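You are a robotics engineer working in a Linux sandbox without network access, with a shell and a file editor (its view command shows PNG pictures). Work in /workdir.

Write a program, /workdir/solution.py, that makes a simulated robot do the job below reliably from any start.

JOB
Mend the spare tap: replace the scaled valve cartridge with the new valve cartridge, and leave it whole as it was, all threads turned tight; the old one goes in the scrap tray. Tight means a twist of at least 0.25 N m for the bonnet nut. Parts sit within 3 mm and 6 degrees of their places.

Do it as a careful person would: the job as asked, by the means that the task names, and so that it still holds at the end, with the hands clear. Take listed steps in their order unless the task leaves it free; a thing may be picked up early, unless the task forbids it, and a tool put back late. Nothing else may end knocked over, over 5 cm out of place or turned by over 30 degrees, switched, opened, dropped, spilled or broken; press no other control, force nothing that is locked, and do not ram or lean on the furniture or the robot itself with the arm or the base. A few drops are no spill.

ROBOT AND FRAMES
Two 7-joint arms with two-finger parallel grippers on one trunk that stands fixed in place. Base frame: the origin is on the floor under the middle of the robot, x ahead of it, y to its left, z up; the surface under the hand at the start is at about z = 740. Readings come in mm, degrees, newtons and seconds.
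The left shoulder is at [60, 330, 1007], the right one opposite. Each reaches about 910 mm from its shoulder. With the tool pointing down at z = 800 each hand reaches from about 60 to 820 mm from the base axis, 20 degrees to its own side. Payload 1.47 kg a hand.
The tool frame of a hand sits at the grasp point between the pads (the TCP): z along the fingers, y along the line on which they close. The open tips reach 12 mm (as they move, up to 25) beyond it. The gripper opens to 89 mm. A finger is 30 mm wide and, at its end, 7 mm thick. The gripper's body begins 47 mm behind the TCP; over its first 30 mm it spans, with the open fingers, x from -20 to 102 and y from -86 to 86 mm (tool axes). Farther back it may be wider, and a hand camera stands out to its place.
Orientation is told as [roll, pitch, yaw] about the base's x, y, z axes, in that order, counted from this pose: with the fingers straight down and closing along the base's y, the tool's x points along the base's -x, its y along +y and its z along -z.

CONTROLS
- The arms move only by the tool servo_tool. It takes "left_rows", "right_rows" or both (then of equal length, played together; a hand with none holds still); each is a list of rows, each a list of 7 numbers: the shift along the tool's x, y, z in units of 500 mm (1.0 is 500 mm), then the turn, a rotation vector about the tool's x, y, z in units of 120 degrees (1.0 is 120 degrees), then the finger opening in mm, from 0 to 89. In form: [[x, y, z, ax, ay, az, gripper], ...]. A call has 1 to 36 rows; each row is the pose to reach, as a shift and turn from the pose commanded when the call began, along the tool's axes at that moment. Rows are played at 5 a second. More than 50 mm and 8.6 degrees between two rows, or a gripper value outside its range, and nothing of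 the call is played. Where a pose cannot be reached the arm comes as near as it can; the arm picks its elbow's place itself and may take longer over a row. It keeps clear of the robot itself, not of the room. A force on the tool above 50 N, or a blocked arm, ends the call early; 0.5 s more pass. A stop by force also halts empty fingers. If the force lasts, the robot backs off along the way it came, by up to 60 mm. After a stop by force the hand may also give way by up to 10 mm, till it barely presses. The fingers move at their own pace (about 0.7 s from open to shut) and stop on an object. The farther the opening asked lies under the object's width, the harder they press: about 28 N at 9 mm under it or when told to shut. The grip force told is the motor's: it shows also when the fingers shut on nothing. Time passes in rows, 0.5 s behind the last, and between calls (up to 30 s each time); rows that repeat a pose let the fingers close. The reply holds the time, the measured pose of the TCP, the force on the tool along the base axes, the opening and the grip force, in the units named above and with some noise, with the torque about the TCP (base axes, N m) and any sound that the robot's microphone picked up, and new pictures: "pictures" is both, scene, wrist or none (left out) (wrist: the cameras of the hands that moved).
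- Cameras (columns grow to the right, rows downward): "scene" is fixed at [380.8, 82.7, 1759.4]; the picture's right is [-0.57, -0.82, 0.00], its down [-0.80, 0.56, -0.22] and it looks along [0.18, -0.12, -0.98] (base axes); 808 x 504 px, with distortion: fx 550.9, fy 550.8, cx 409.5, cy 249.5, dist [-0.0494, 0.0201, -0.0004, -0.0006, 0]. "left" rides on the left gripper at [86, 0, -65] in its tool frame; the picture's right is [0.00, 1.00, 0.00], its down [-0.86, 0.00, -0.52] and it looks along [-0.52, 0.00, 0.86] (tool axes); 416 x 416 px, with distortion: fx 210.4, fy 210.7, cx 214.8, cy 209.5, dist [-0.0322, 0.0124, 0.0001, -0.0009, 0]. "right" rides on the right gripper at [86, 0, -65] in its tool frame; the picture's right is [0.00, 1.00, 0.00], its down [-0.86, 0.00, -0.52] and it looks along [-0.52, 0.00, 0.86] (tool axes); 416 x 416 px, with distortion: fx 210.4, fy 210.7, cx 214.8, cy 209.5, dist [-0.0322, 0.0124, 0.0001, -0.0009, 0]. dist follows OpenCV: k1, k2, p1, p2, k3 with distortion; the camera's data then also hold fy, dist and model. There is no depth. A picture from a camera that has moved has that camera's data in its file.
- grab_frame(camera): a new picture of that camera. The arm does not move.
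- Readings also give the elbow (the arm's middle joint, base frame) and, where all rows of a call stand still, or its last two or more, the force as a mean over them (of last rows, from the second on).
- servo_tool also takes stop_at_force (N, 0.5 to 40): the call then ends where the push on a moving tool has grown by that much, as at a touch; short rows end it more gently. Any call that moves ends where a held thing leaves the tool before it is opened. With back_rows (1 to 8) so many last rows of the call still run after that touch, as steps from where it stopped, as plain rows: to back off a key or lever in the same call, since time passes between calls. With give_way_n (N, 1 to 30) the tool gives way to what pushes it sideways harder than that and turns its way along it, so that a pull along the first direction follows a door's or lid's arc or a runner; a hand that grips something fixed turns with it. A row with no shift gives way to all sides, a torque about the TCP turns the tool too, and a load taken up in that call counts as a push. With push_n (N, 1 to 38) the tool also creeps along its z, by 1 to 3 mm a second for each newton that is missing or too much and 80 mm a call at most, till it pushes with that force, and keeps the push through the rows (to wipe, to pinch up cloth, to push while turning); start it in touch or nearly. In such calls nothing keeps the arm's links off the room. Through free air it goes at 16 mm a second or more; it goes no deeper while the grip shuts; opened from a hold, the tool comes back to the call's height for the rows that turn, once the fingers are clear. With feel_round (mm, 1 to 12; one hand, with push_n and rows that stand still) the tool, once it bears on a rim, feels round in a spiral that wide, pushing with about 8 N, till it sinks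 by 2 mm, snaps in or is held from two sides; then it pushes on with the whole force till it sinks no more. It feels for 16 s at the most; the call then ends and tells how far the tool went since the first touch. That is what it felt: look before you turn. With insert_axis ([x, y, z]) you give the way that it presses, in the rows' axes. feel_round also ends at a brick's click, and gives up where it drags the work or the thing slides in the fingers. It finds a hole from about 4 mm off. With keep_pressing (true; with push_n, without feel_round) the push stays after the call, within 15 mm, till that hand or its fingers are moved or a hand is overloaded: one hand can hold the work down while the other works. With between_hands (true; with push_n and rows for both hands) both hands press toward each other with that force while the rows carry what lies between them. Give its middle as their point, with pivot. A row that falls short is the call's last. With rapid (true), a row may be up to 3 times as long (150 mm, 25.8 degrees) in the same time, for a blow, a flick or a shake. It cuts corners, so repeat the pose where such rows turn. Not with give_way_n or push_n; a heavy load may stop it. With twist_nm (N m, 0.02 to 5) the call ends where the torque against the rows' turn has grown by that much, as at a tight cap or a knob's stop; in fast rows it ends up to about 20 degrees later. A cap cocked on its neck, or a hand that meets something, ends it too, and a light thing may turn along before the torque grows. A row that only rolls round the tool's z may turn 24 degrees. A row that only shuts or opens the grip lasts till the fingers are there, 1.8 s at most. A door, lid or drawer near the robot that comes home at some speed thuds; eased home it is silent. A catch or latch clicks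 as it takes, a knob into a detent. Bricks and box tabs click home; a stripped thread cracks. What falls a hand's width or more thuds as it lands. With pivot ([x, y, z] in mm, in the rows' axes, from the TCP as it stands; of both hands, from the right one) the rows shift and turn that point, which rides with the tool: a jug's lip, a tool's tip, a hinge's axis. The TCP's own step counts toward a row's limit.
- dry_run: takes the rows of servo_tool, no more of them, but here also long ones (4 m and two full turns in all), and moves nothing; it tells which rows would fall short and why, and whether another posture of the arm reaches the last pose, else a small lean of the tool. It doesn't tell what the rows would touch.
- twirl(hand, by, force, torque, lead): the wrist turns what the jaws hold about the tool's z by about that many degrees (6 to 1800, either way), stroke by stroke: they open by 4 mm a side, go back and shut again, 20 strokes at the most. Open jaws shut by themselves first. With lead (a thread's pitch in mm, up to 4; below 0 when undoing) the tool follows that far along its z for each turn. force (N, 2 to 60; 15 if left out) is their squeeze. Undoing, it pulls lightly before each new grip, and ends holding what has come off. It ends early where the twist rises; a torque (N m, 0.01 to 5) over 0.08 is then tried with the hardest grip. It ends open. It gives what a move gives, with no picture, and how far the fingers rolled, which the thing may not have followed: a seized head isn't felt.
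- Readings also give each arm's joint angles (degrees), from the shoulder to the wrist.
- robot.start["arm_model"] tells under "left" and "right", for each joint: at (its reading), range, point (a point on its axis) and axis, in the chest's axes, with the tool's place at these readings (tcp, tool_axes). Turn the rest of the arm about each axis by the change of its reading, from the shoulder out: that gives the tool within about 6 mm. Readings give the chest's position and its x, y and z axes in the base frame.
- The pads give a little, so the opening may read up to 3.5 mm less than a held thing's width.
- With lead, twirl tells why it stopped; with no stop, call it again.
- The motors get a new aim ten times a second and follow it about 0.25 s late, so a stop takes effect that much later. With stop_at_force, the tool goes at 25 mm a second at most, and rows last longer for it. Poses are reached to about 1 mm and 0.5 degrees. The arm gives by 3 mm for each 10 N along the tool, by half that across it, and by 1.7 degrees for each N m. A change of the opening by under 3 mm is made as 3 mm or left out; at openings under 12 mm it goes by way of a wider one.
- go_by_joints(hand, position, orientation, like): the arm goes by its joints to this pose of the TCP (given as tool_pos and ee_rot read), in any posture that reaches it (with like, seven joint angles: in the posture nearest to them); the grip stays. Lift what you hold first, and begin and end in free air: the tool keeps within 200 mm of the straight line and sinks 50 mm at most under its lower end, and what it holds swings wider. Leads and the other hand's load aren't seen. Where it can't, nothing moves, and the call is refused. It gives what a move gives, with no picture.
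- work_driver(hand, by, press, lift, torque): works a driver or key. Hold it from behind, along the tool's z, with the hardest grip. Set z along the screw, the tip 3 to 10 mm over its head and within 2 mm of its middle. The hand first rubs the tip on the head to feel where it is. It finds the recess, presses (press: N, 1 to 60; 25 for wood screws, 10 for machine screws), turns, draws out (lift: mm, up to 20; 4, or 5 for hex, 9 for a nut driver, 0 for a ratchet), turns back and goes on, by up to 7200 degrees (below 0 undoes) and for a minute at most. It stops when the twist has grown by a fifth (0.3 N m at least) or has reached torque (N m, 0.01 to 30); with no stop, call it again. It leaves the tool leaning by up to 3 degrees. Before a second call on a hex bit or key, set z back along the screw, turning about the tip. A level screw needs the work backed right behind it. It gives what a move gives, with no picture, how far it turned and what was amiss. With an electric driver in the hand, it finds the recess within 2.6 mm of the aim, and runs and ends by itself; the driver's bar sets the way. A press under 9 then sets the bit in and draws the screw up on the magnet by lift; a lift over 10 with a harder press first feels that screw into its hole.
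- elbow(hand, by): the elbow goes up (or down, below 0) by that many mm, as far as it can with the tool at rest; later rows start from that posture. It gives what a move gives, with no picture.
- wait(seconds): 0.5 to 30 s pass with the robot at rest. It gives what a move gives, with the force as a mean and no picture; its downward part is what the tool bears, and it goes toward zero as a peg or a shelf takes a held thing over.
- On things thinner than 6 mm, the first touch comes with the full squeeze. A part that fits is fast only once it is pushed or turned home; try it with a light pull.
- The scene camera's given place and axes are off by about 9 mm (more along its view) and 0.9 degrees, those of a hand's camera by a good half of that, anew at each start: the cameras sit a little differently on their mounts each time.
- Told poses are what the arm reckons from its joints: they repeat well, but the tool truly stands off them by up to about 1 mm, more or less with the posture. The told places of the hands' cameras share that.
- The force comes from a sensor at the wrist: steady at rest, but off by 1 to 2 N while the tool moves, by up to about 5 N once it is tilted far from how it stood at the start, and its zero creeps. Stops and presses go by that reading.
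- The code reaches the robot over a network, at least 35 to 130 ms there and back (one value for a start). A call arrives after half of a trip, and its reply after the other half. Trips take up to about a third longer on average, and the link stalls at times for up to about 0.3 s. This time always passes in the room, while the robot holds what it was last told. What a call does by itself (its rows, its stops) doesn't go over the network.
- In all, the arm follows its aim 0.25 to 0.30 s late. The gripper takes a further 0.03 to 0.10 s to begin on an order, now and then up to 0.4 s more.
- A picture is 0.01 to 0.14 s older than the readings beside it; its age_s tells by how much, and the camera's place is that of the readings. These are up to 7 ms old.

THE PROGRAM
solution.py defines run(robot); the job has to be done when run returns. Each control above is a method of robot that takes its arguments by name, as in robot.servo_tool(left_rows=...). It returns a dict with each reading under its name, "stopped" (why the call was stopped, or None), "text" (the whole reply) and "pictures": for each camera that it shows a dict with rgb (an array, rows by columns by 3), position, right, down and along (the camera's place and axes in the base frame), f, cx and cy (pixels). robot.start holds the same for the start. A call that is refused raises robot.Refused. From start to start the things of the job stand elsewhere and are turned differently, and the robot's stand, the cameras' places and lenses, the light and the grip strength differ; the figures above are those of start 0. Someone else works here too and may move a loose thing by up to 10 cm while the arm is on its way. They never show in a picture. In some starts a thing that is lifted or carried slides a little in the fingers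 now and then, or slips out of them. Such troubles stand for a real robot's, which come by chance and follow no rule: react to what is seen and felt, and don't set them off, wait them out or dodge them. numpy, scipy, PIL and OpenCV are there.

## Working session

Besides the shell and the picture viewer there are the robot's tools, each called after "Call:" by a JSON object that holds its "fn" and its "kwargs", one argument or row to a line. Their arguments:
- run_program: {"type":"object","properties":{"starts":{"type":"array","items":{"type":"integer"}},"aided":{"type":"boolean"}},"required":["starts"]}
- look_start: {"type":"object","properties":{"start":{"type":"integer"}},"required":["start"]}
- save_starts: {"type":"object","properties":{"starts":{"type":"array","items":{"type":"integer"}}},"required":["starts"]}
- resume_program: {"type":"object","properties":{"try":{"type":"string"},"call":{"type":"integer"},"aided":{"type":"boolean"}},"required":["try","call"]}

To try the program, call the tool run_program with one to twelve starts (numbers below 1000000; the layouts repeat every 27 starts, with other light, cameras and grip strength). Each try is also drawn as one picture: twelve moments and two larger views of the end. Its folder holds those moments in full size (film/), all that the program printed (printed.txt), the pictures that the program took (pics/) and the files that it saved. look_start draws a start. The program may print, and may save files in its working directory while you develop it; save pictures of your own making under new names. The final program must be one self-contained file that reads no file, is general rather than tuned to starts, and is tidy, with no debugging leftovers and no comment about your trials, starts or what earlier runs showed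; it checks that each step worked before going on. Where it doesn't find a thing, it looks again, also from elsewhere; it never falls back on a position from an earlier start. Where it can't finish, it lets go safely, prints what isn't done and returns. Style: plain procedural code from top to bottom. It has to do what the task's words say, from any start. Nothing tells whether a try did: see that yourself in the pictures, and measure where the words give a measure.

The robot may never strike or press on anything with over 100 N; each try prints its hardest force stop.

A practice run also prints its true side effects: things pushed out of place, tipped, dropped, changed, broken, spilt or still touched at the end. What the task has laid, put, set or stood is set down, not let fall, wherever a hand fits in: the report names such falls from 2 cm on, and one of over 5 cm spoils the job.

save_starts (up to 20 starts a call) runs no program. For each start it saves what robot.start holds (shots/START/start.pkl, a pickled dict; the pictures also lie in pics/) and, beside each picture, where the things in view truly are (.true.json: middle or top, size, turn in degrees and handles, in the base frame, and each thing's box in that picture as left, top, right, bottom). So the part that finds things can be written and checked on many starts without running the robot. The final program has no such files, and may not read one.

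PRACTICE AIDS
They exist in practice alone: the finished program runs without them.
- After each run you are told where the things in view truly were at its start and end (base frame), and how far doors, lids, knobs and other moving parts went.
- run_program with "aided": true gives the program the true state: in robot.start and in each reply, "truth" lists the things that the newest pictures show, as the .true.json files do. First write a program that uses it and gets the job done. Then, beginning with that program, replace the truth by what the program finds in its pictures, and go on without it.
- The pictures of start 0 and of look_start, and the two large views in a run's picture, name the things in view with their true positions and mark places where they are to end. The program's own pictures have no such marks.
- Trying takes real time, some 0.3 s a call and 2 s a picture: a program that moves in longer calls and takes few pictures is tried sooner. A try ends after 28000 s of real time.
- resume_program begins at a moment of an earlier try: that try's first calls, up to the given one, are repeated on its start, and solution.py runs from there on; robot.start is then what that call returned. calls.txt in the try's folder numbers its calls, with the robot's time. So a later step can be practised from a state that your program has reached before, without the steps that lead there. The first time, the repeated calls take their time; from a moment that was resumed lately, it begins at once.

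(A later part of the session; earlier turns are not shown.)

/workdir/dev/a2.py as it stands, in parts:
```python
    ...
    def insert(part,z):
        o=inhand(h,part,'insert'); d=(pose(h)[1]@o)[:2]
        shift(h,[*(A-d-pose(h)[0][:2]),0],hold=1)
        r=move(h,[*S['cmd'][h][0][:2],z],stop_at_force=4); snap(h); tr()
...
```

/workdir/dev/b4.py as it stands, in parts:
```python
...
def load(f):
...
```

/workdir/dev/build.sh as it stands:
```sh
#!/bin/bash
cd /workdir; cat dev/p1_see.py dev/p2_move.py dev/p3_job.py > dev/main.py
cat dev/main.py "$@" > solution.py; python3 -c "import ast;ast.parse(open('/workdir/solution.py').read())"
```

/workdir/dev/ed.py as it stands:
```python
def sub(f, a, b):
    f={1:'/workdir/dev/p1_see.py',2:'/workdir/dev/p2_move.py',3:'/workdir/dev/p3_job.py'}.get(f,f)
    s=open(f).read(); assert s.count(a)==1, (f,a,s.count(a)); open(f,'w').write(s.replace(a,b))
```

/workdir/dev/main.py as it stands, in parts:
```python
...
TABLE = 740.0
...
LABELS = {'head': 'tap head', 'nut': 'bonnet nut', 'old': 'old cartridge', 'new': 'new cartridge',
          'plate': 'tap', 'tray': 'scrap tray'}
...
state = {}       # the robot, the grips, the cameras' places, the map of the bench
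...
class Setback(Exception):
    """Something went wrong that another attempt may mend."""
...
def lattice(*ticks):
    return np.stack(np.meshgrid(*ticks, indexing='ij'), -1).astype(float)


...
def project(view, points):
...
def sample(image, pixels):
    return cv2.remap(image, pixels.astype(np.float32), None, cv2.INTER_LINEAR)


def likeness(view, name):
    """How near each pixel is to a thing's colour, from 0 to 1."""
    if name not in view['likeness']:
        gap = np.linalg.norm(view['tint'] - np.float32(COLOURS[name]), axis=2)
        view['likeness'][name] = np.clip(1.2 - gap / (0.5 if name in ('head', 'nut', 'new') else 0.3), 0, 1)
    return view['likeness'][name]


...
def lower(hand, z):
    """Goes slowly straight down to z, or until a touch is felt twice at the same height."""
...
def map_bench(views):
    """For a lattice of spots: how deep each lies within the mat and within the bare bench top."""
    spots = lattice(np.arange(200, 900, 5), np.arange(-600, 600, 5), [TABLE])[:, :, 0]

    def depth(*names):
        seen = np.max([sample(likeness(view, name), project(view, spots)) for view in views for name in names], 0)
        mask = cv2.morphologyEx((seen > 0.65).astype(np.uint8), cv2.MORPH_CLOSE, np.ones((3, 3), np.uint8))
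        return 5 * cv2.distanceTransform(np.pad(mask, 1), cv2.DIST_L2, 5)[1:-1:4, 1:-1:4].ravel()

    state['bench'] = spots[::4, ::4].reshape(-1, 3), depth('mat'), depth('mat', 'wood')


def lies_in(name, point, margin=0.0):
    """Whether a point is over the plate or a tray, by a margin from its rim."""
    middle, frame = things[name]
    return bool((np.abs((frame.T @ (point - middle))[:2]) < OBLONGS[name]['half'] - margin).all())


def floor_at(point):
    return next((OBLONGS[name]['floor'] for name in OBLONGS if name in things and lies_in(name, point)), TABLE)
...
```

Call:
{"fn": "run_program", "kwargs": {
  "starts": [1006,327,1025,1026,1014,1010,1024,1030,1001,1017,1022,1015],
  "aided": true
}}

```text
start 1006: the program ran to its end; ended at 38 s after 20 calls; force stops 0; side effects: none; picture: runs/058_start1006/film.png
truly, at the start (base frame, mm): spare tap middle [560.0, -165.0, 845.0], turned -91.0 degrees; new valve cartridge middle [635.0, -423.0, 772.0], turned 95.0 degrees; tap head middle [554.0, -135.0, 827.0], turned -91.0 degrees; scrap top [770.0, 70.0, 744.0], turned -83.0 degrees
truly, at the end (base frame, mm): spare tap middle [560.0, -165.0, 845.0], turned -91.0 degrees; new valve cartridge middle [635.0, -423.0, 772.0], turned 95.0 degrees; tap head middle [554.0, -135.0, 827.0], turned -91.0 degrees; scrap top [770.0, 70.0, 744.0], turned -83.0 degrees; spares tray middle [667.0, -450.0, 746.0], turned -85.0 degrees; red tea towel middle [686.0, 276.0, 762.0], its own corners [[726.0, 258.0, 741.0], [781.0, 189.0, 784.0], [626.0, 251.0, 741.0], [687.0, 393.0, 741.0]], 21% lying open
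[#9] The left camera does not show the fingers; going on without it.
[#18] Stopped: end of the survey. Not done: find the tap, the scrap tray and the new cartridge; pull the tap head off; unscrew the bonnet nut; pull the old cartridge out; put the old cartridge in the scrap tray; put the new cartridge in; screw the bonnet nut on tight; press the tap head on.

start 327: the program ran to its end; ended at 38 s after 18 calls; force stops 0; side effects: none; picture: runs/058_start327/film.png
truly, at the start (base frame, mm): spare tap middle [612.0, -83.0, 845.0], turned -82.0 degrees; new valve cartridge middle [681.0, -379.0, 772.0], turned 96.0 degrees; tap head middle [601.0, -54.0, 827.0], turned -82.0 degrees; scrap top [840.0, 88.0, 744.0], turned -87.0 degrees
truly, at the end (base frame, mm): spare tap middle [612.0, -83.0, 845.0], turned -82.0 degrees; new valve cartridge middle [681.0, -379.0, 772.0], turned 96.0 degrees; tap head middle [601.0, -54.0, 827.0], turned -82.0 degrees; scrap top [840.0, 88.0, 744.0], turned -87.0 degrees; spares tray middle [714.0, -405.0, 746.0], turned -84.0 degrees; red tea towel middle [736.0, 326.0, 762.0], its own corners [[776.0, 308.0, 741.0], [831.0, 239.0, 784.0], [676.0, 301.0, 741.0], [737.0, 443.0, 741.0]], 21% lying open
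[#15] Stopped: end of the survey. Not done: find the tap, the scrap tray and the new cartridge; pull the tap head off; unscrew the bonnet nut; pull the old cartridge out; put the old cartridge in the scrap tray; put the new cartridge in; screw the bonnet nut on tight; press the tap head on.

start 1025: the program ran to its end; ended at 40 s after 20 calls; force stops 0; side effects: none; picture: runs/058_start1025/film.png
truly, at the start (base frame, mm): spare tap middle [548.0, -3.0, 845.0], turned -57.0 degrees; new valve cartridge middle [585.0, -275.0, 772.0], turned 90.0 degrees; tap head middle [526.0, 19.0, 827.0], turned -57.0 degrees; scrap top [713.0, 221.0, 744.0], turned -126.0 degrees; spares tray middle [615.0, -305.0, 746.0], turned -90.0 degrees
truly, at the end (base frame, mm): spare tap middle [548.0, -3.0, 845.0], turned -57.0 degrees; new valve cartridge middle [585.0, -275.0, 772.0], turned 90.0 degrees; tap head middle [526.0, 19.0, 827.0], turned -57.0 degrees; scrap top [713.0, 221.0, 744.0], turned -126.0 degrees; red tea towel middle [636.0, 426.0, 762.0], its own corners [[676.0, 408.0, 741.0], [731.0, 338.0, 784.0], [576.0, 401.0, 741.0], [636.0, 543.0, 741.0]], 21% lying open; spares tray middle [615.0, -305.0, 746.0], turned -90.0 degrees; scrap tray middle [713.0, 221.0, 755.0], turned -126.0 degrees
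[#17] Stopped: end of the survey. Not done: find the tap, the scrap tray and the new cartridge; pull the tap head off; unscrew the bonnet nut; pull the old cartridge out; put the old cartridge in the scrap tray; put the new cartridge in; screw the bonnet nut on tight; press the tap head on.

start 1026: the program ran to its end; ended at 39 s after 19 calls; force stops 0; side effects: none; picture: runs/058_start1026/film.png
truly, at the start (base frame, mm): spare tap middle [472.0, -13.0, 845.0], turned -128.0 degrees; new valve cartridge middle [593.0, -256.0, 772.0], turned 80.0 degrees; tap head middle [486.0, 15.0, 827.0], turned -128.0 degrees; scrap top [670.0, 215.0, 744.0], turned -70.0 degrees; spares tray middle [617.0, -291.0, 746.0], turned -100.0 degrees
truly, at the end (base frame, mm): spare tap middle [472.0, -13.0, 845.0], turned -128.0 degrees; new valve cartridge middle [593.0, -256.0, 772.0], turned 80.0 degrees; tap head middle [486.0, 15.0, 827.0], turned -128.0 degrees; scrap top [670.0, 215.0, 744.0], turned -70.0 degrees; red tea towel middle [636.0, 426.0, 762.0], its own corners [[676.0, 408.0, 741.0], [731.0, 338.0, 784.0], [576.0, 401.0, 741.0], [636.0, 543.0, 741.0]], 21% lying open; spares tray middle [617.0, -291.0, 746.0], turned -100.0 degrees; scrap tray middle [670.0, 215.0, 755.0], turned -70.0 degrees
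[#16] Stopped: end of the survey. Not done: find the tap, the scrap tray and the new cartridge; pull the tap head off; unscrew the bonnet nut; pull the old cartridge out; put the old cartridge in the scrap tray; put the new cartridge in; screw the bonnet nut on tight; press the tap head on.

start 1014: the program ran to its end; ended at 37 s after 17 calls; force stops 0; side effects: none; picture: runs/058_start1014/film.png
truly, at the start (base frame, mm): spare tap middle [588.0, -37.0, 845.0], turned -89.0 degrees; new valve cartridge middle [680.0, -254.0, 772.0], turned 81.0 degrees; tap head middle [581.0, -7.0, 827.0], turned -89.0 degrees; scrap top [725.0, 231.0, 744.0], turned -79.0 degrees; scrap tray middle [725.0, 231.0, 755.0], turned -79.0 degrees
truly, at the end (base frame, mm): spare tap middle [588.0, -37.0, 845.0], turned -89.0 degrees; new valve cartridge middle [680.0, -254.0, 772.0], turned 81.0 degrees; tap head middle [581.0, -7.0, 827.0], turned -89.0 degrees; scrap top [725.0, 231.0, 744.0], turned -79.0 degrees; red tea towel middle [736.0, 426.0, 762.0], its own corners [[776.0, 408.0, 741.0], [831.0, 339.0, 784.0], [676.0, 401.0, 741.0], [736.0, 543.0, 741.0]], 21% lying open; spares tray middle [705.0, -288.0, 746.0], turned -99.0 degrees; scrap tray middle [725.0, 231.0, 755.0], turned -79.0 degrees
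[#15] Stopped: end of the survey. Not done: find the tap, the scrap tray and the new cartridge; pull the tap head off; unscrew the bonnet nut; pull the old cartridge out; put the old cartridge in the scrap tray; put the new cartridge in; screw the bonnet nut on tight; press the tap head on.

start 1010: the program ran to its end; ended at 38 s after 17 calls; force stops 0; side effects: none; picture: runs/058_start1010/film.png
truly, at the start (base frame, mm): spare tap middle [679.0, 31.0, 845.0], turned -109.0 degrees; new valve cartridge middle [727.0, -220.0, 772.0], turned 105.0 degrees; tap head middle [683.0, 61.0, 827.0], turned -109.0 degrees; scrap top [819.0, 284.0, 744.0], turned -88.0 degrees; spares tray middle [764.0, -242.0, 746.0], turned -75.0 degrees
truly, at the end (base frame, mm): spare tap middle [679.0, 31.0, 845.0], turned -109.0 degrees; new valve cartridge middle [727.0, -220.0, 772.0], turned 105.0 degrees; tap head middle [683.0, 61.0, 827.0], turned -109.0 degrees; scrap top [819.0, 284.0, 744.0], turned -88.0 degrees; red tea towel middle [786.0, 476.0, 762.0], its own corners [[826.0, 458.0, 741.0], [881.0, 389.0, 784.0], [726.0, 451.0, 741.0], [786.0, 593.0, 741.0]], 21% lying open
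[#15] Stopped: end of the survey. Not done: find the tap, the scrap tray and the new cartridge; pull the tap head off; unscrew the bonnet nut; pull the old cartridge out; put the old cartridge in the scrap tray; put the new cartridge in; screw the bonnet nut on tight; press the tap head on.

start 1024: the program ran to its end; ended at 36 s after 16 calls; force stops 0; side effects: none; picture: runs/058_start1024/film.png
truly, at the start (base frame, mm): spare tap middle [519.0, -23.0, 845.0], turned -84.0 degrees; new valve cartridge middle [589.0, -275.0, 772.0], turned 84.0 degrees; tap head middle [509.0, 6.0, 827.0], turned -84.0 degrees; scrap top [592.0, 214.0, 744.0], turned -69.0 degrees; scrap tray middle [592.0, 214.0, 755.0], turned -69.0 degrees
truly, at the end (base frame, mm): spare tap middle [519.0, -23.0, 845.0], turned -84.0 degrees; new valve cartridge middle [589.0, -275.0, 772.0], turned 84.0 degrees; tap head middle [509.0, 6.0, 827.0], turned -84.0 degrees; scrap top [592.0, 214.0, 744.0], turned -69.0 degrees; red tea towel middle [636.0, 426.0, 762.0], its own corners [[676.0, 408.0, 741.0], [731.0, 338.0, 784.0], [576.0, 401.0, 741.0], [636.0, 543.0, 741.0]], 21% lying open; spares tray middle [616.0, -308.0, 746.0], turned -96.0 degrees; scrap tray middle [592.0, 214.0, 755.0], turned -69.0 degrees
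[#14] Stopped: end of the survey. Not done: find the tap, the scrap tray and the new cartridge; pull the tap head off; unscrew the bonnet nut; pull the old cartridge out; put the old cartridge in the scrap tray; put the new cartridge in; screw the bonnet nut on tight; press the tap head on.

start 1030: the program ran to its end; ended at 39 s after 18 calls; force stops 0; side effects: none; picture: runs/058_start1030/film.png
truly, at the start (base frame, mm): spare tap middle [615.0, -29.0, 845.0], turned -75.0 degrees; new valve cartridge middle [594.0, -271.0, 772.0], turned 77.0 degrees; tap head middle [601.0, -2.0, 827.0], turned -75.0 degrees; scrap top [689.0, 193.0, 744.0], turned -114.0 degrees; spares tray middle [616.0, -307.0, 746.0], turned -103.0 degrees; scrap tray middle [689.0, 193.0, 755.0], turned -114.0 degrees
truly, at the end (base frame, mm): spare tap middle [615.0, -29.0, 845.0], turned -75.0 degrees; new valve cartridge middle [594.0, -271.0, 772.0], turned 77.0 degrees; tap head middle [601.0, -2.0, 827.0], turned -75.0 degrees; scrap top [689.0, 193.0, 744.0], turned -114.0 degrees; red tea towel middle [636.0, 426.0, 762.0], its own corners [[676.0, 408.0, 741.0], [731.0, 338.0, 784.0], [576.0, 401.0, 741.0], [636.0, 543.0, 741.0]], 21% lying open; spares tray middle [616.0, -307.0, 746.0], turned -103.0 degrees
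[#16] Stopped: end of the survey. Not done: find the tap, the scrap tray and the new cartridge; pull the tap head off; unscrew the bonnet nut; pull the old cartridge out; put the old cartridge in the scrap tray; put the new cartridge in; screw the bonnet nut on tight; press the tap head on.

start 1001: the program ran to its end; ended at 36 s after 19 calls; force stops 0; side effects: none; picture: runs/058_start1001/film.png
truly, at the start (base frame, mm): spare tap middle [703.0, -281.0, 845.0], turned -133.0 degrees; new valve cartridge middle [649.0, -518.0, 772.0], turned 88.0 degrees; tap head middle [719.0, -254.0, 827.0], turned -133.0 degrees; scrap top [747.0, -22.0, 744.0], turned -91.0 degrees; red tea towel middle [686.0, 175.0, 762.0], its own corners [[727.0, 157.0, 741.0], [781.0, 88.0, 784.0], [626.0, 151.0, 741.0], [687.0, 292.0, 741.0]], 21% lying open; spares tray middle [678.0, -549.0, 746.0], turned -92.0 degrees; scrap tray middle [747.0, -22.0, 755.0], turned -91.0 degrees
truly, at the end (base frame, mm): spare tap middle [703.0, -281.0, 845.0], turned -133.0 degrees; new valve cartridge middle [649.0, -518.0, 772.0], turned 88.0 degrees; tap head middle [719.0, -254.0, 827.0], turned -133.0 degrees; scrap top [747.0, -22.0, 744.0], turned -91.0 degrees; spares tray middle [678.0, -549.0, 746.0], turned -92.0 degrees; red tea towel middle [686.0, 175.0, 762.0], its own corners [[727.0, 157.0, 741.0], [781.0, 88.0, 784.0], [626.0, 151.0, 741.0], [687.0, 292.0, 741.0]], 21% lying open
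[#16] Stopped: end of the survey. Not done: find the tap, the scrap tray and the new cartridge; pull the tap head off; unscrew the bonnet nut; pull the old cartridge out; put the old cartridge in the scrap tray; put the new cartridge in; screw the bonnet nut on tight; press the tap head on.

start 1017: the program ran to its end; ended at 39 s after 18 calls; force stops 0; side effects: none; picture: runs/058_start1017/film.png
truly, at the start (base frame, mm): spare tap middle [621.0, -177.0, 845.0], turned -74.0 degrees; new valve cartridge middle [700.0, -375.0, 772.0], turned 90.0 degrees; tap head middle [607.0, -150.0, 827.0], turned -74.0 degrees; scrap top [714.0, 107.0, 744.0], turned -82.0 degrees; spares tray middle [730.0, -405.0, 746.0], turned -90.0 degrees
truly, at the end (base frame, mm): spare tap middle [621.0, -177.0, 845.0], turned -74.0 degrees; new valve cartridge middle [700.0, -375.0, 772.0], turned 90.0 degrees; tap head middle [607.0, -150.0, 827.0], turned -74.0 degrees; scrap top [714.0, 107.0, 744.0], turned -82.0 degrees; spares tray middle [730.0, -405.0, 746.0], turned -90.0 degrees; red tea towel middle [736.0, 326.0, 762.0], its own corners [[776.0, 308.0, 741.0], [831.0, 239.0, 784.0], [676.0, 301.0, 741.0], [737.0, 443.0, 741.0]], 21% lying open
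[#15] Stopped: end of the survey. Not done: find the tap, the scrap tray and the new cartridge; pull the tap head off; unscrew the bonnet nut; pull the old cartridge out; put the old cartridge in the scrap tray; put the new cartridge in; screw the bonnet nut on tight; press the tap head on.

start 1022: the program ran to its end; ended at 37 s after 17 calls; force stops 0; side effects: none; picture: runs/058_start1022/film.png
truly, at the start (base frame, mm): spare tap middle [616.0, -180.0, 845.0], turned -40.0 degrees; new valve cartridge middle [643.0, -419.0, 772.0], turned 100.0 degrees; tap head middle [589.0, -165.0, 827.0], turned -40.0 degrees; scrap top [681.0, 51.0, 744.0], turned -65.0 degrees; scrap tray middle [681.0, 51.0, 755.0], turned -65.0 degrees
truly, at the end (base frame, mm): spare tap middle [616.0, -180.0, 845.0], turned -40.0 degrees; new valve cartridge middle [643.0, -419.0, 772.0], turned 100.0 degrees; tap head middle [589.0, -165.0, 827.0], turned -40.0 degrees; scrap top [681.0, 51.0, 744.0], turned -65.0 degrees; spares tray middle [677.0, -443.0, 746.0], turned -80.0 degrees; red tea towel middle [686.0, 276.0, 762.0], its own corners [[726.0, 258.0, 741.0], [781.0, 189.0, 784.0], [626.0, 251.0, 741.0], [687.0, 393.0, 741.0]], 21% lying open
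[#15] Stopped: end of the survey. Not done: find the tap, the scrap tray and the new cartridge; pull the tap head off; unscrew the bonnet nut; pull the old cartridge out; put the old cartridge in the scrap tray; put the new cartridge in; screw the bonnet nut on tight; press the tap head on.

start 1015: the program ran to its end; ended at 49 s after 21 calls; force stops 0; side effects: none; picture: runs/058_start1015/film.png
truly, at the start (base frame, mm): spare tap middle [644.0, 15.0, 845.0], turned -95.0 degrees; new valve cartridge middle [596.0, -271.0, 772.0], turned 76.0 degrees; tap head middle [640.0, 46.0, 827.0], turned -95.0 degrees; scrap top [661.0, 206.0, 744.0], turned -98.0 degrees; spares tray middle [618.0, -308.0, 746.0], turned -104.0 degrees
truly, at the end (base frame, mm): spare tap middle [644.0, 15.0, 845.0], turned -95.0 degrees; new valve cartridge middle [596.0, -271.0, 772.0], turned 76.0 degrees; tap head middle [640.0, 46.0, 827.0], turned -95.0 degrees; scrap top [661.0, 206.0, 744.0], turned -98.0 degrees; red tea towel middle [636.0, 425.0, 762.0], its own corners [[677.0, 407.0, 741.0], [731.0, 338.0, 784.0], [576.0, 401.0, 741.0], [637.0, 542.0, 741.0]], 21% lying open; spares tray middle [618.0, -308.0, 746.0], turned -104.0 degrees; scrap tray middle [661.0, 206.0, 755.0], turned -98.0 degrees
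[#19] Stopped: end of the survey. Not done: find the tap, the scrap tray and the new cartridge; pull the tap head off; unscrew the bonnet nut; pull the old cartridge out; put the old cartridge in the scrap tray; put the new cartridge in; screw the bonnet nut on tight; press the tap head on.
```

```bash
cd /workdir; for d in runs/058_*; do echo "== $d"; grep -h "THINGS\|right_way" $d/log.txt | sed 's/array//g'; done; python3 - <<'EOF'
import pickle,glob,numpy as np,cv2
ims=[]
for d in sorted(glob.glob('runs/058_*')):
    m=pickle.load(open(d+'/map.pk','rb')); spots,mat,bare=m['bench']
    sh=(35,60)
    im=np.dstack([np.clip(bare.reshape(sh)*3,0,255),np.clip(mat.reshape(sh)*3,0,255),(bare.reshape(sh)>35)*120]).astype(np.uint8)[::-1,::-1]
    im=cv2.resize(im,None,fx=7,fy=7,interpolation=cv2.INTER_NEAREST); cv2.putText(im,d[14:],(5,20),0,0.6,(255,255,255))
    ims.append(np.pad(im,((2,2),(2,2),(0,0)),constant_values=255))
cv2.imwrite('/tmp/m.png',np.vstack([np.hstack(ims[i:i+4]) for i in (0,4,8)])[...,::-1])
EOF
```

```text
== runs/058_start1001
   FIT pic4 survey/find_tap/right_way_round head 1.43 [ 714.6 -253.5  827. ] up 1.0 head 0 err [-4.4  0.5  0. ] truth tilt 0 yaw -133.0
THINGS {'plate': (([ 698.2, -281.2,  752. ]), -132), 'tray': (([740.7, -27.3, 770. ]), -90), 'new': (([ 647.3, -517.8,  772. ]), 0)}
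== runs/058_start1006
   FIT pic6 survey/find_tap/right_way_round head 1.49 [ 555.  -137.5  827. ] up 1.0 head 0 err [ 1.  -2.5  0. ] truth tilt 0 yaw -91.0
THINGS {'plate': (([ 560.2, -169. ,  752. ]), -91), 'tray': (([775. ,  68.7, 770. ]), -84), 'new': (([ 638.6, -425. ,  772. ]), 0)}
== runs/058_start1010
   FIT pic4 survey/find_tap/right_way_round head 1.55 [684.1  61.4 827. ] up 1.0 head 0 err [1.1 0.4 0. ] truth tilt 0 yaw -109.0
THINGS {'plate': (([680.8,  32.6, 752. ]), -109), 'tray': (([819.5, 285.8, 770. ]), 93), 'new': (([ 731.5, -220.9,  772. ]), 0)}
== runs/058_start1014
   FIT pic4 survey/find_tap/right_way_round head 1.32 [579.7  -7.  827. ] up 1.0 head 0 err [-1.3 -0.   0. ] truth tilt 0 yaw -89.0
THINGS {'plate': (([584.4, -36.4, 752. ]), -89), 'tray': (([719.4, 225. , 770. ]), -79), 'new': (([ 678.9, -252.6,  772. ]), 0)}
== runs/058_start1015
   FIT pic4 survey/find_tap/right_way_round head 1.37 [637.9  47.5 827. ] up 1.0 head 0 err [-2.1  1.5  0. ] truth tilt 0 yaw -95.0
THINGS {'plate': (([641.4,  18.1, 752. ]), -94), 'tray': (([657.6, 199.6, 770. ]), 83), 'new': (([ 598.4, -270.7,  772. ]), 0)}
== runs/058_start1017
   FIT pic4 survey/find_tap/right_way_round head 1.47 [ 607.9 -150.4  827. ] up 1.0 head 0 err [ 0.9 -0.4  0. ] truth tilt 0 yaw -74.0
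THINGS {'plate': (([ 622.7, -179. ,  752. ]), -74), 'tray': (([714.2, 101.2, 770. ]), -82), 'new': (([ 702.7, -377.5,  772. ]), 0)}
== runs/058_start1022
   FIT pic4 survey/find_tap/right_way_round head 1.45 [ 590.6 -164.5  827. ] up 1.0 head 0 err [1.6 0.5 0. ] truth tilt 0 yaw -40.0
THINGS {'plate': (([ 618.9, -181.1,  752. ]), -41), 'tray': (([684.2,  48.8, 770. ]), -65), 'new': (([ 647.3, -419.4,  772. ]), 0)}
== runs/058_start1024
   FIT pic4 survey/find_tap/right_way_round head 1.37 [509.2   9.5 827. ] up 1.0 head 0 err [0.2 3.5 0. ] truth tilt 0 yaw -84.0
THINGS {'plate': (([517.5, -18.1, 752. ]), -84), 'tray': (([596., 218., 770.]), -70), 'new': (([ 590.2, -270.2,  772. ]), 0)}
== runs/058_start1025
   FIT pic4 survey/find_tap/right_way_round head 1.21 [524.3  19.4 827. ] up 1.0 head 0 err [-1.7  0.4  0. ] truth tilt 0 yaw -57.0
THINGS {'plate': (([544.6,  -4.8, 752. ]), -57), 'tray': (([709. , 217.2, 770. ]), 55), 'new': (([ 584.4, -276.7,  772. ]), 0)}
== runs/058_start1026
   FIT pic4 survey/find_tap/right_way_round head 1.41 [485.3  15.4 827. ] up 1.0 head 0 err [-0.7  0.4  0. ] truth tilt 0 yaw -128.0
THINGS {'plate': (([471.1, -10.4, 752. ]), -128), 'tray': (([673.6, 209. , 770. ]), -70), 'new': (([ 591.4, -256.5,  772. ]), 0)}
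== runs/058_start1030
   FIT pic4 survey/find_tap/right_way_round head 1.57 [604.8  -3.9 827. ] up 1.0 head 0 err [ 3.8 -1.9  0. ] truth tilt 0 yaw -75.0
THINGS {'plate': (([618.5, -32. , 752. ]), -76), 'tray': (([691. , 186.5, 770. ]), 66), 'new': (([ 596.7, -275.3,  772. ]), 0)}
== runs/058_start327
   FIT pic4 survey/find_tap/right_way_round head 1.67 [598.5 -55.3 827. ] up 1.0 head 0 err [-2.5 -1.3  0. ] truth tilt 0 yaw -82.0
THINGS {'plate': (([607.1, -85.2, 752. ]), -82), 'tray': (([833. ,  86.3, 770. ]), 94), 'new': (([ 678.3, -378.5,  772. ]), 0)}
```

View /tmp/m.png

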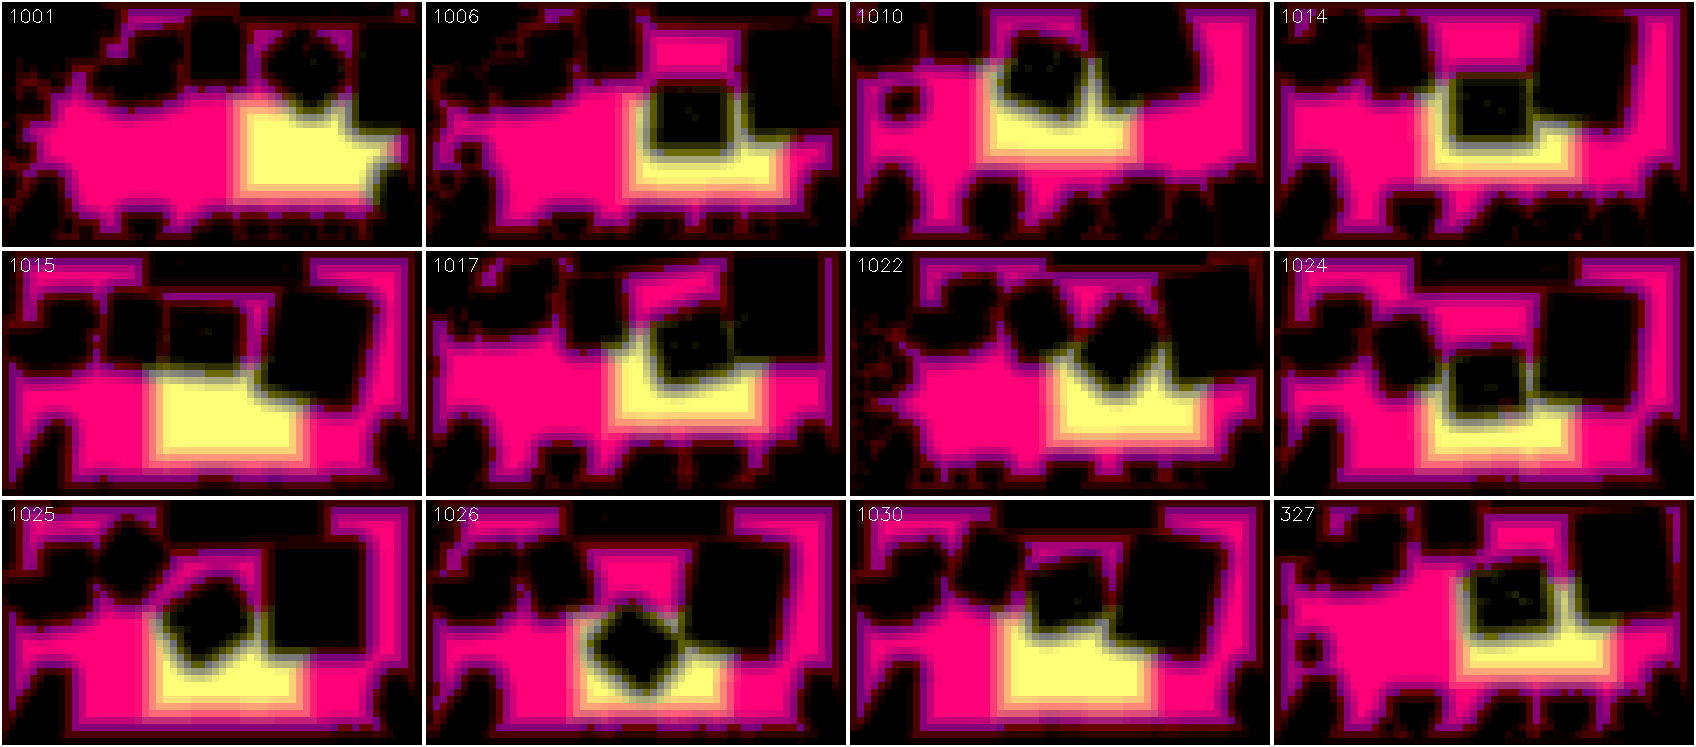

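```bash
cd /workdir; cat > /tmp/q.py <<'EOF'
import sys; sys.path.insert(0,'/workdir/dev')
from b4 import *
rows=[]
for r in ['058_start1010','058_start1017','058_start327']:
    row=[]
    for f in sorted(glob.glob(f'runs/{r}/*overviews*.pkl'))[::2]:
        v=load(f)
        row+= [v['rgb'],np.dstack([((likeness(v,'wood')>0.65)*255).astype(np.uint8)]*3)]
    rows.append(np.hstack(row))
cv2.imwrite('/tmp/m.png',np.vstack(rows)[...,::-1])
EOF
python3 /tmp/q.py
```

```text
(no output)
```

View /tmp/m.png

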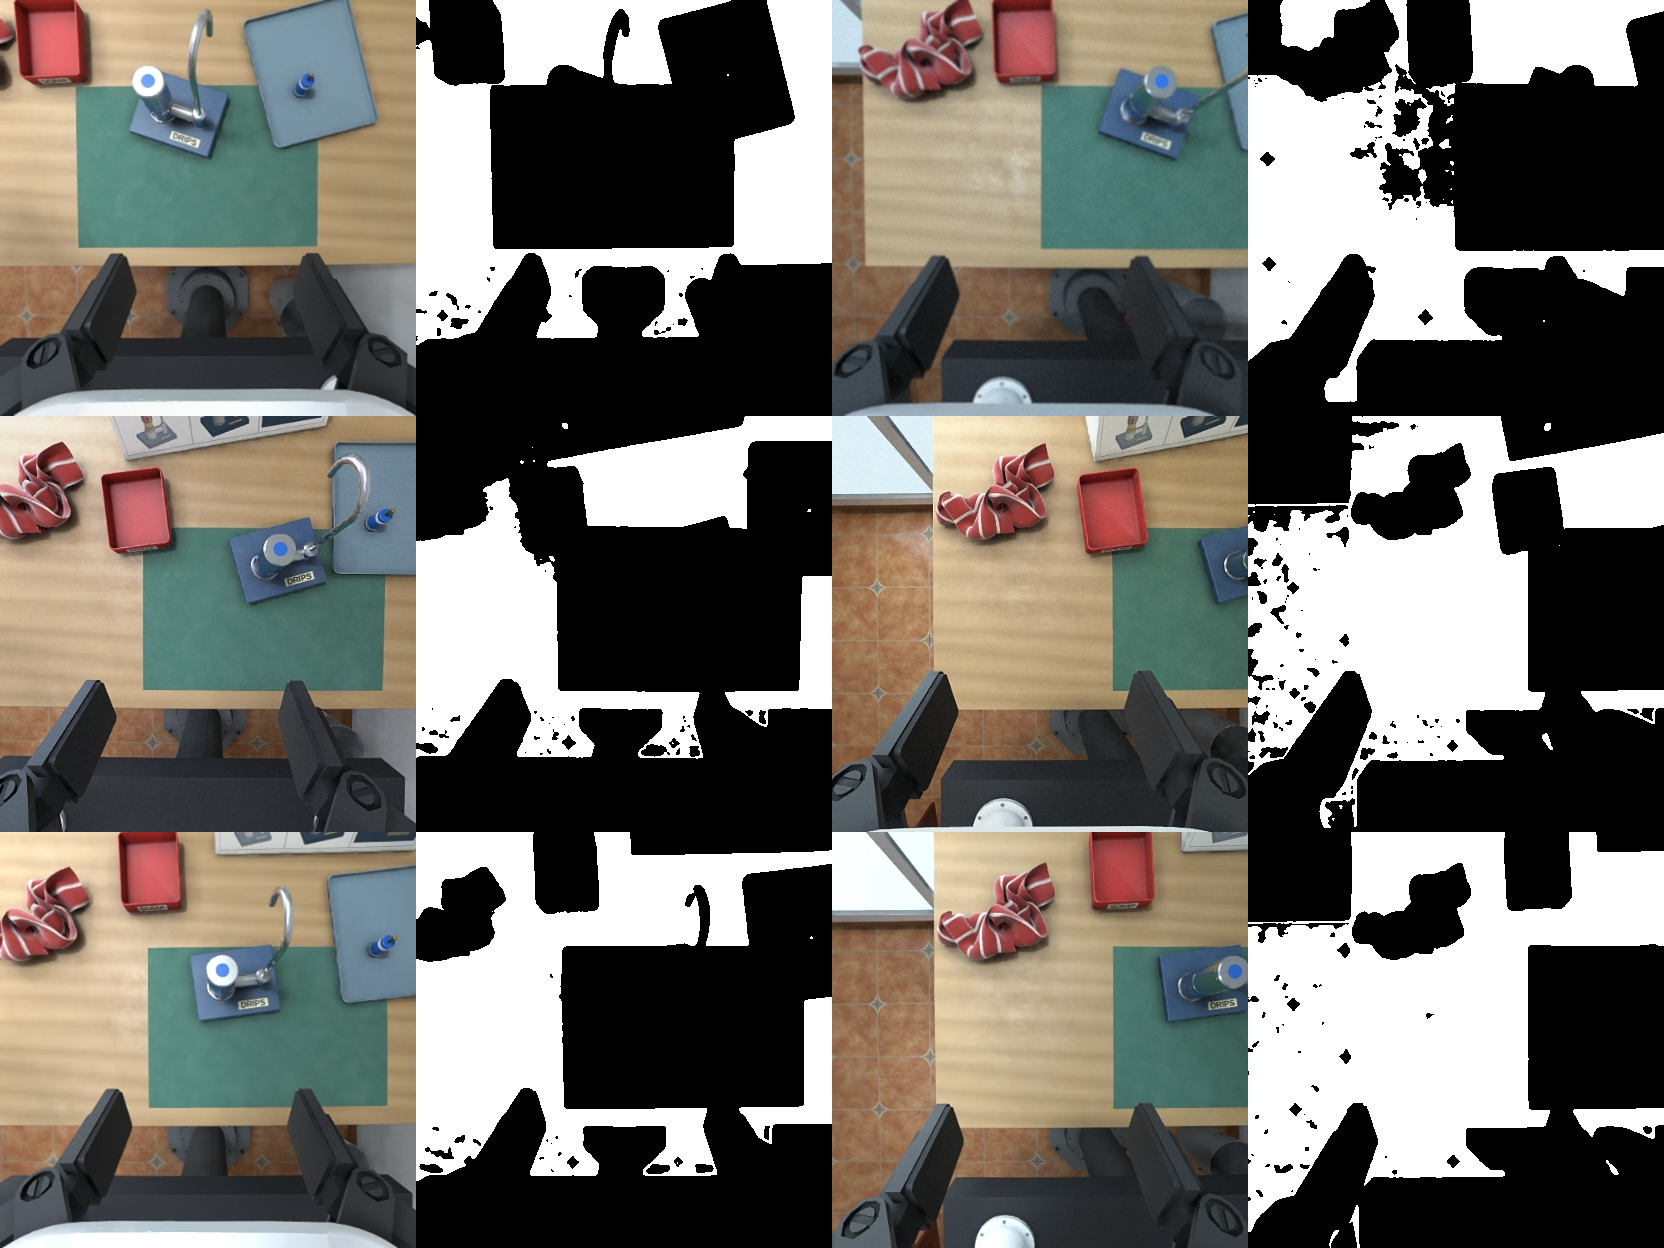

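```bash
cd /workdir/dev; python3 - <<'EOF'
from ed import sub
sub(2, '''    """For a lattice of spots: how deep each lies within the mat and within the bare bench top."""
    spots = lattice(np.arange(200, 900, 5), np.arange(-600, 600, 5), [TABLE])[:, :, 0]

    def depth(*names):
        seen = np.max([sample(likeness(view, name), project(view, spots)) for view in views for name in names], 0)
        mask = cv2.morphologyEx((seen > 0.65).astype(np.uint8), cv2.MORPH_CLOSE, np.ones((3, 3), np.uint8))
        return 5 * cv2.distanceTransform(np.pad(mask, 1), cv2.DIST_L2, 5)[1:-1:4, 1:-1:4].ravel()

    state['bench'] = spots[::4, ::4].reshape(-1, 3), depth('mat'), depth('mat', 'wood')
''', '''    """For a lattice of spots: how deep each lies within the mat and within the bare bench top.

    The floor has nearly the colour of the wood, but is darker.
    """
    spots = lattice(np.arange(200, 900, 5), np.arange(-600, 600, 5), [TABLE])[:, :, 0]
    mat, wood = np.zeros((2, *spots.shape[:2]), bool)
    for view in views:
        pixels = project(view, spots)
        light = sample(view['logs'], pixels)[..., 1]
        mat |= sample(likeness(view, 'mat'), pixels) > 0.65
        wood |= (sample(likeness(view, 'wood'), pixels) > 0.65) & (light > np.percentile(light, 90) - 0.3)

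    def depth(mask):
        mask = cv2.morphologyEx(mask.astype(np.uint8), cv2.MORPH_CLOSE, np.ones((3, 3), np.uint8))
        return 5 * cv2.distanceTransform(np.pad(mask, 1), cv2.DIST_L2, 5)[1:-1:4, 1:-1:4].ravel()

    state['bench'] = spots[::4, ::4].reshape(-1, 3), depth(mat), depth(mat | wood)
''')
EOF
cd ..; dev/build.sh dev/hooks.py; cat > /tmp/q.py <<'EOF'
import sys; sys.path.insert(0,'/workdir/dev')
from b4 import *
ims=[]
for d in sorted(glob.glob('runs/058_*'))+sorted(glob.glob('runs/05[56]_*')):
    fs=[f for f in sorted(glob.glob(d+'/*overviews*.pkl')) if 'scene' not in f][:3]
    if not fs: continue
    map_bench([load(f) for f in fs]); spots,mat,bare=state['bench']
    sh=(35,60)
    im=np.dstack([np.clip(bare.reshape(sh)*3,0,255),np.clip(mat.reshape(sh)*3,0,255),(bare.reshape(sh)>35)*120]).astype(np.uint8)[::-1,::-1]
    im=cv2.resize(im,None,fx=4,fy=4,interpolation=cv2.INTER_NEAREST); cv2.putText(im,d[14:],(5,14),0,0.45,(255,255,255))
    ims.append(np.pad(im,((2,2),(2,2),(0,0)),constant_values=255))
ims+= [ims[0]*0]*(-len(ims)%6)
cv2.imwrite('/tmp/m.png',np.vstack([np.hstack(ims[i:i+6]) for i in range(0,len(ims),6)])[...,::-1])
EOF
python3 /tmp/q.py
```

```text
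(no output)
```

View /tmp/m.png

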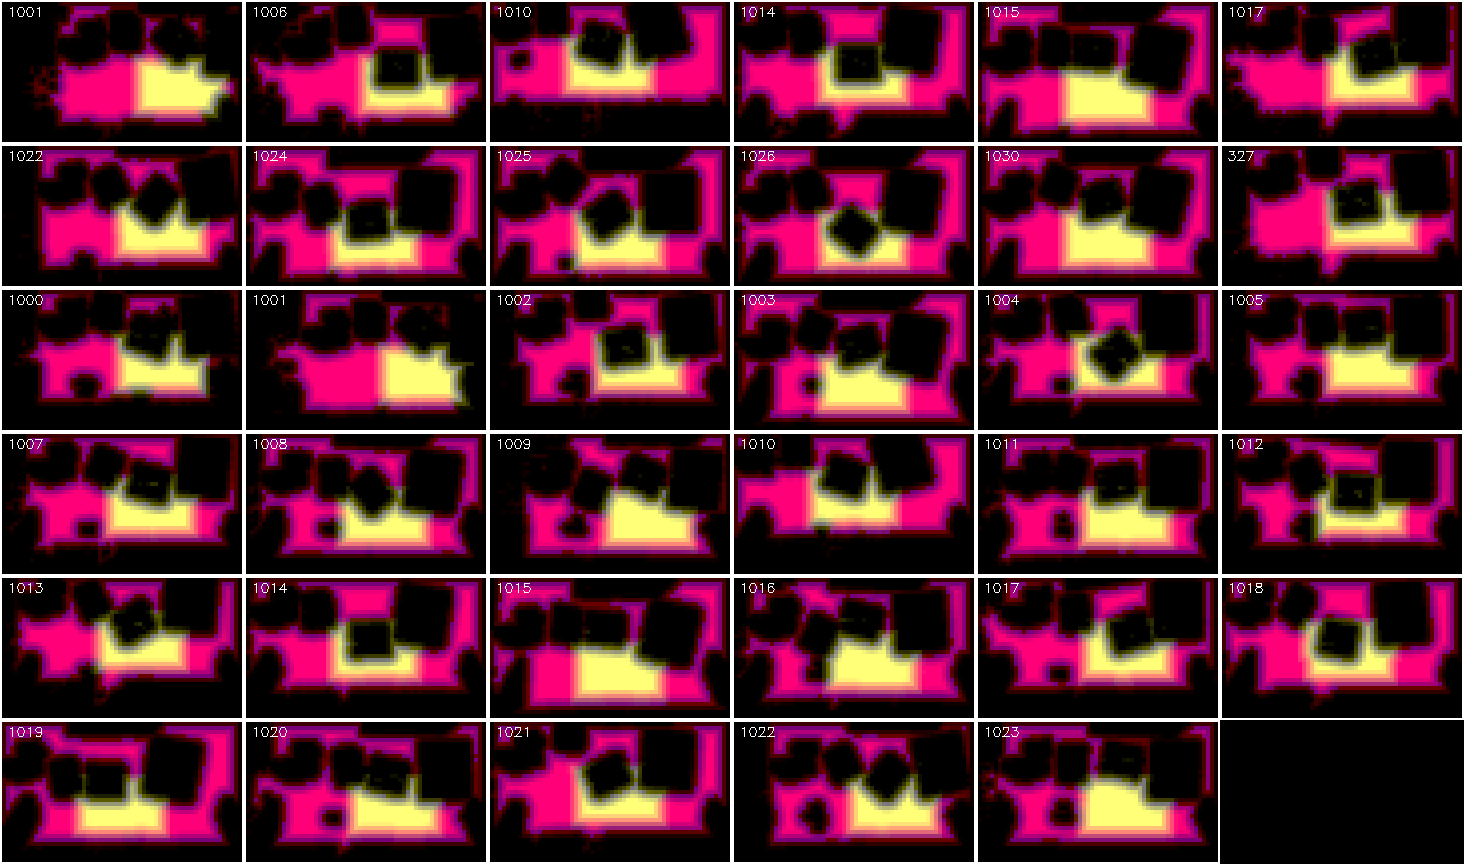

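```bash
cd /workdir/dev; python3 - <<'EOF'
from ed import sub
sub(3, '''    lower(hand, point[2] - 10)
    early, before''', '''    lower(hand, point[2] - 16)
    early, before''')
sub(3, '''    if early > 18 and abs(early - before) > 5:
        state['taken'].append((spot, 60))
        raise Setback(f'the {LABELS[name]} touches down too soon')
''', '''    if early < -14 or early > 18 and abs(early - before) > 5:
        state['taken'].append((spot, 60))
        raise Setback(f'the {LABELS[name]} does not touch down where it should')
''')
EOF
cat > hooks_blind.py <<'EOF'

_callb = call
def _callblind(control, **a):
    r = _callb(control, **a)
    if control == 'grab_frame' and a['camera'] == _BLIND:
        r['pictures'][_BLIND]['rgb'] = np.clip(r['pictures'][_BLIND]['rgb'].astype(int) * 40, 0, 255).astype(np.uint8)
    return r
call = _callblind
_BLIND = 'right'
EOF
cd ..; dev/build.sh dev/hooks.py; awk 'length>120' dev/main.py
```

```text
(no output)
```

Call:
{"fn": "run_program", "kwargs": {
  "starts": [1006,327,1025,1026],
  "aided": true
}}

```text
start 1006: the program ran to its end; ended at 529 s after 301 calls; force stops 0; side effects: none; picture: runs/059_start1006/film.png
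truly, at the start (base frame, mm): spare tap middle [560.0, -165.0, 845.0], turned -91.0 degrees; new valve cartridge middle [635.0, -423.0, 772.0], turned 95.0 degrees; tap head middle [554.0, -135.0, 827.0], turned -91.0 degrees; scrap top [770.0, 70.0, 744.0], turned -83.0 degrees
truly, at the end (base frame, mm): spare tap middle [560.0, -165.0, 845.0], turned -91.0 degrees; tap head middle [554.0, -135.0, 827.0], turned -90.0 degrees; scaled valve cartridge middle [767.0, 66.0, 772.0], turned -25.0 degrees; scrap top [770.0, 70.0, 744.0], turned -83.0 degrees; spares tray middle [667.0, -450.0, 746.0], turned -85.0 degrees; red tea towel middle [686.0, 276.0, 762.0], its own corners [[726.0, 258.0, 741.0], [781.0, 189.0, 784.0], [626.0, 251.0, 741.0], [687.0, 393.0, 741.0]], 21% lying open
[#9] The left camera does not show the fingers; going on without it.

start 327: the program ran to its end; ended at 533 s after 305 calls; force stops 0; side effects: none; picture: runs/059_start327/film.png
truly, at the start (base frame, mm): spare tap middle [612.0, -83.0, 845.0], turned -82.0 degrees; new valve cartridge middle [681.0, -379.0, 772.0], turned 96.0 degrees; tap head middle [601.0, -54.0, 827.0], turned -82.0 degrees; scrap top [840.0, 88.0, 744.0], turned -87.0 degrees
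truly, at the end (base frame, mm): spare tap middle [612.0, -83.0, 845.0], turned -82.0 degrees; tap head middle [601.0, -54.0, 827.0], turned -85.0 degrees; scaled valve cartridge middle [837.0, 89.0, 772.0], turned -141.0 degrees; scrap top [840.0, 88.0, 744.0], turned -87.0 degrees; spares tray middle [714.0, -405.0, 746.0], turned -84.0 degrees; red tea towel middle [736.0, 326.0, 762.0], its own corners [[776.0, 308.0, 741.0], [831.0, 239.0, 784.0], [676.0, 301.0, 741.0], [737.0, 443.0, 741.0]], 21% lying open

start 1025: the program ran to its end; ended at 533 s after 301 calls; force stops 0; side effects: none; picture: runs/059_start1025/film.png
truly, at the start (base frame, mm): spare tap middle [548.0, -3.0, 845.0], turned -57.0 degrees; new valve cartridge middle [585.0, -275.0, 772.0], turned 90.0 degrees; tap head middle [526.0, 19.0, 827.0], turned -57.0 degrees; scrap top [713.0, 221.0, 744.0], turned -126.0 degrees; spares tray middle [615.0, -305.0, 746.0], turned -90.0 degrees
truly, at the end (base frame, mm): spare tap middle [548.0, -2.0, 845.0], turned -56.0 degrees; tap head middle [526.0, 19.0, 827.0], turned -54.0 degrees; scaled valve cartridge middle [711.0, 219.0, 772.0], turned -129.0 degrees; scrap top [713.0, 221.0, 744.0], turned -126.0 degrees; red tea towel middle [636.0, 426.0, 762.0], its own corners [[676.0, 408.0, 741.0], [731.0, 338.0, 784.0], [576.0, 401.0, 741.0], [636.0, 543.0, 741.0]], 21% lying open; spares tray middle [615.0, -305.0, 746.0], turned -90.0 degrees; scrap tray middle [713.0, 221.0, 755.0], turned -126.0 degrees

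start 1026: the program ran to its end; ended at 518 s after 310 calls; force stops 0; side effects: none; picture: runs/059_start1026/film.png
truly, at the start (base frame, mm): spare tap middle [472.0, -13.0, 845.0], turned -128.0 degrees; new valve cartridge middle [593.0, -256.0, 772.0], turned 80.0 degrees; tap head middle [486.0, 15.0, 827.0], turned -128.0 degrees; scrap top [670.0, 215.0, 744.0], turned -70.0 degrees; spares tray middle [617.0, -291.0, 746.0], turned -100.0 degrees
truly, at the end (base frame, mm): spare tap middle [472.0, -13.0, 845.0], turned -128.0 degrees; bonnet nut middle [486.0, 15.0, 822.0], turned -126.0 degrees; tap head middle [486.0, 15.0, 827.0], turned -133.0 degrees; scaled valve cartridge middle [670.0, 215.0, 772.0], turned -161.0 degrees; scrap top [670.0, 215.0, 744.0], turned -70.0 degrees; red tea towel middle [636.0, 426.0, 762.0], its own corners [[676.0, 408.0, 741.0], [731.0, 338.0, 784.0], [576.0, 401.0, 741.0], [636.0, 543.0, 741.0]], 21% lying open; spares tray middle [617.0, -291.0, 746.0], turned -100.0 degrees; scrap tray middle [670.0, 215.0, 755.0], turned -70.0 degrees
```

```bash
cd /workdir; dev/build.sh dev/hooks.py dev/hooks_blind.py
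```

```text
(no output)
```

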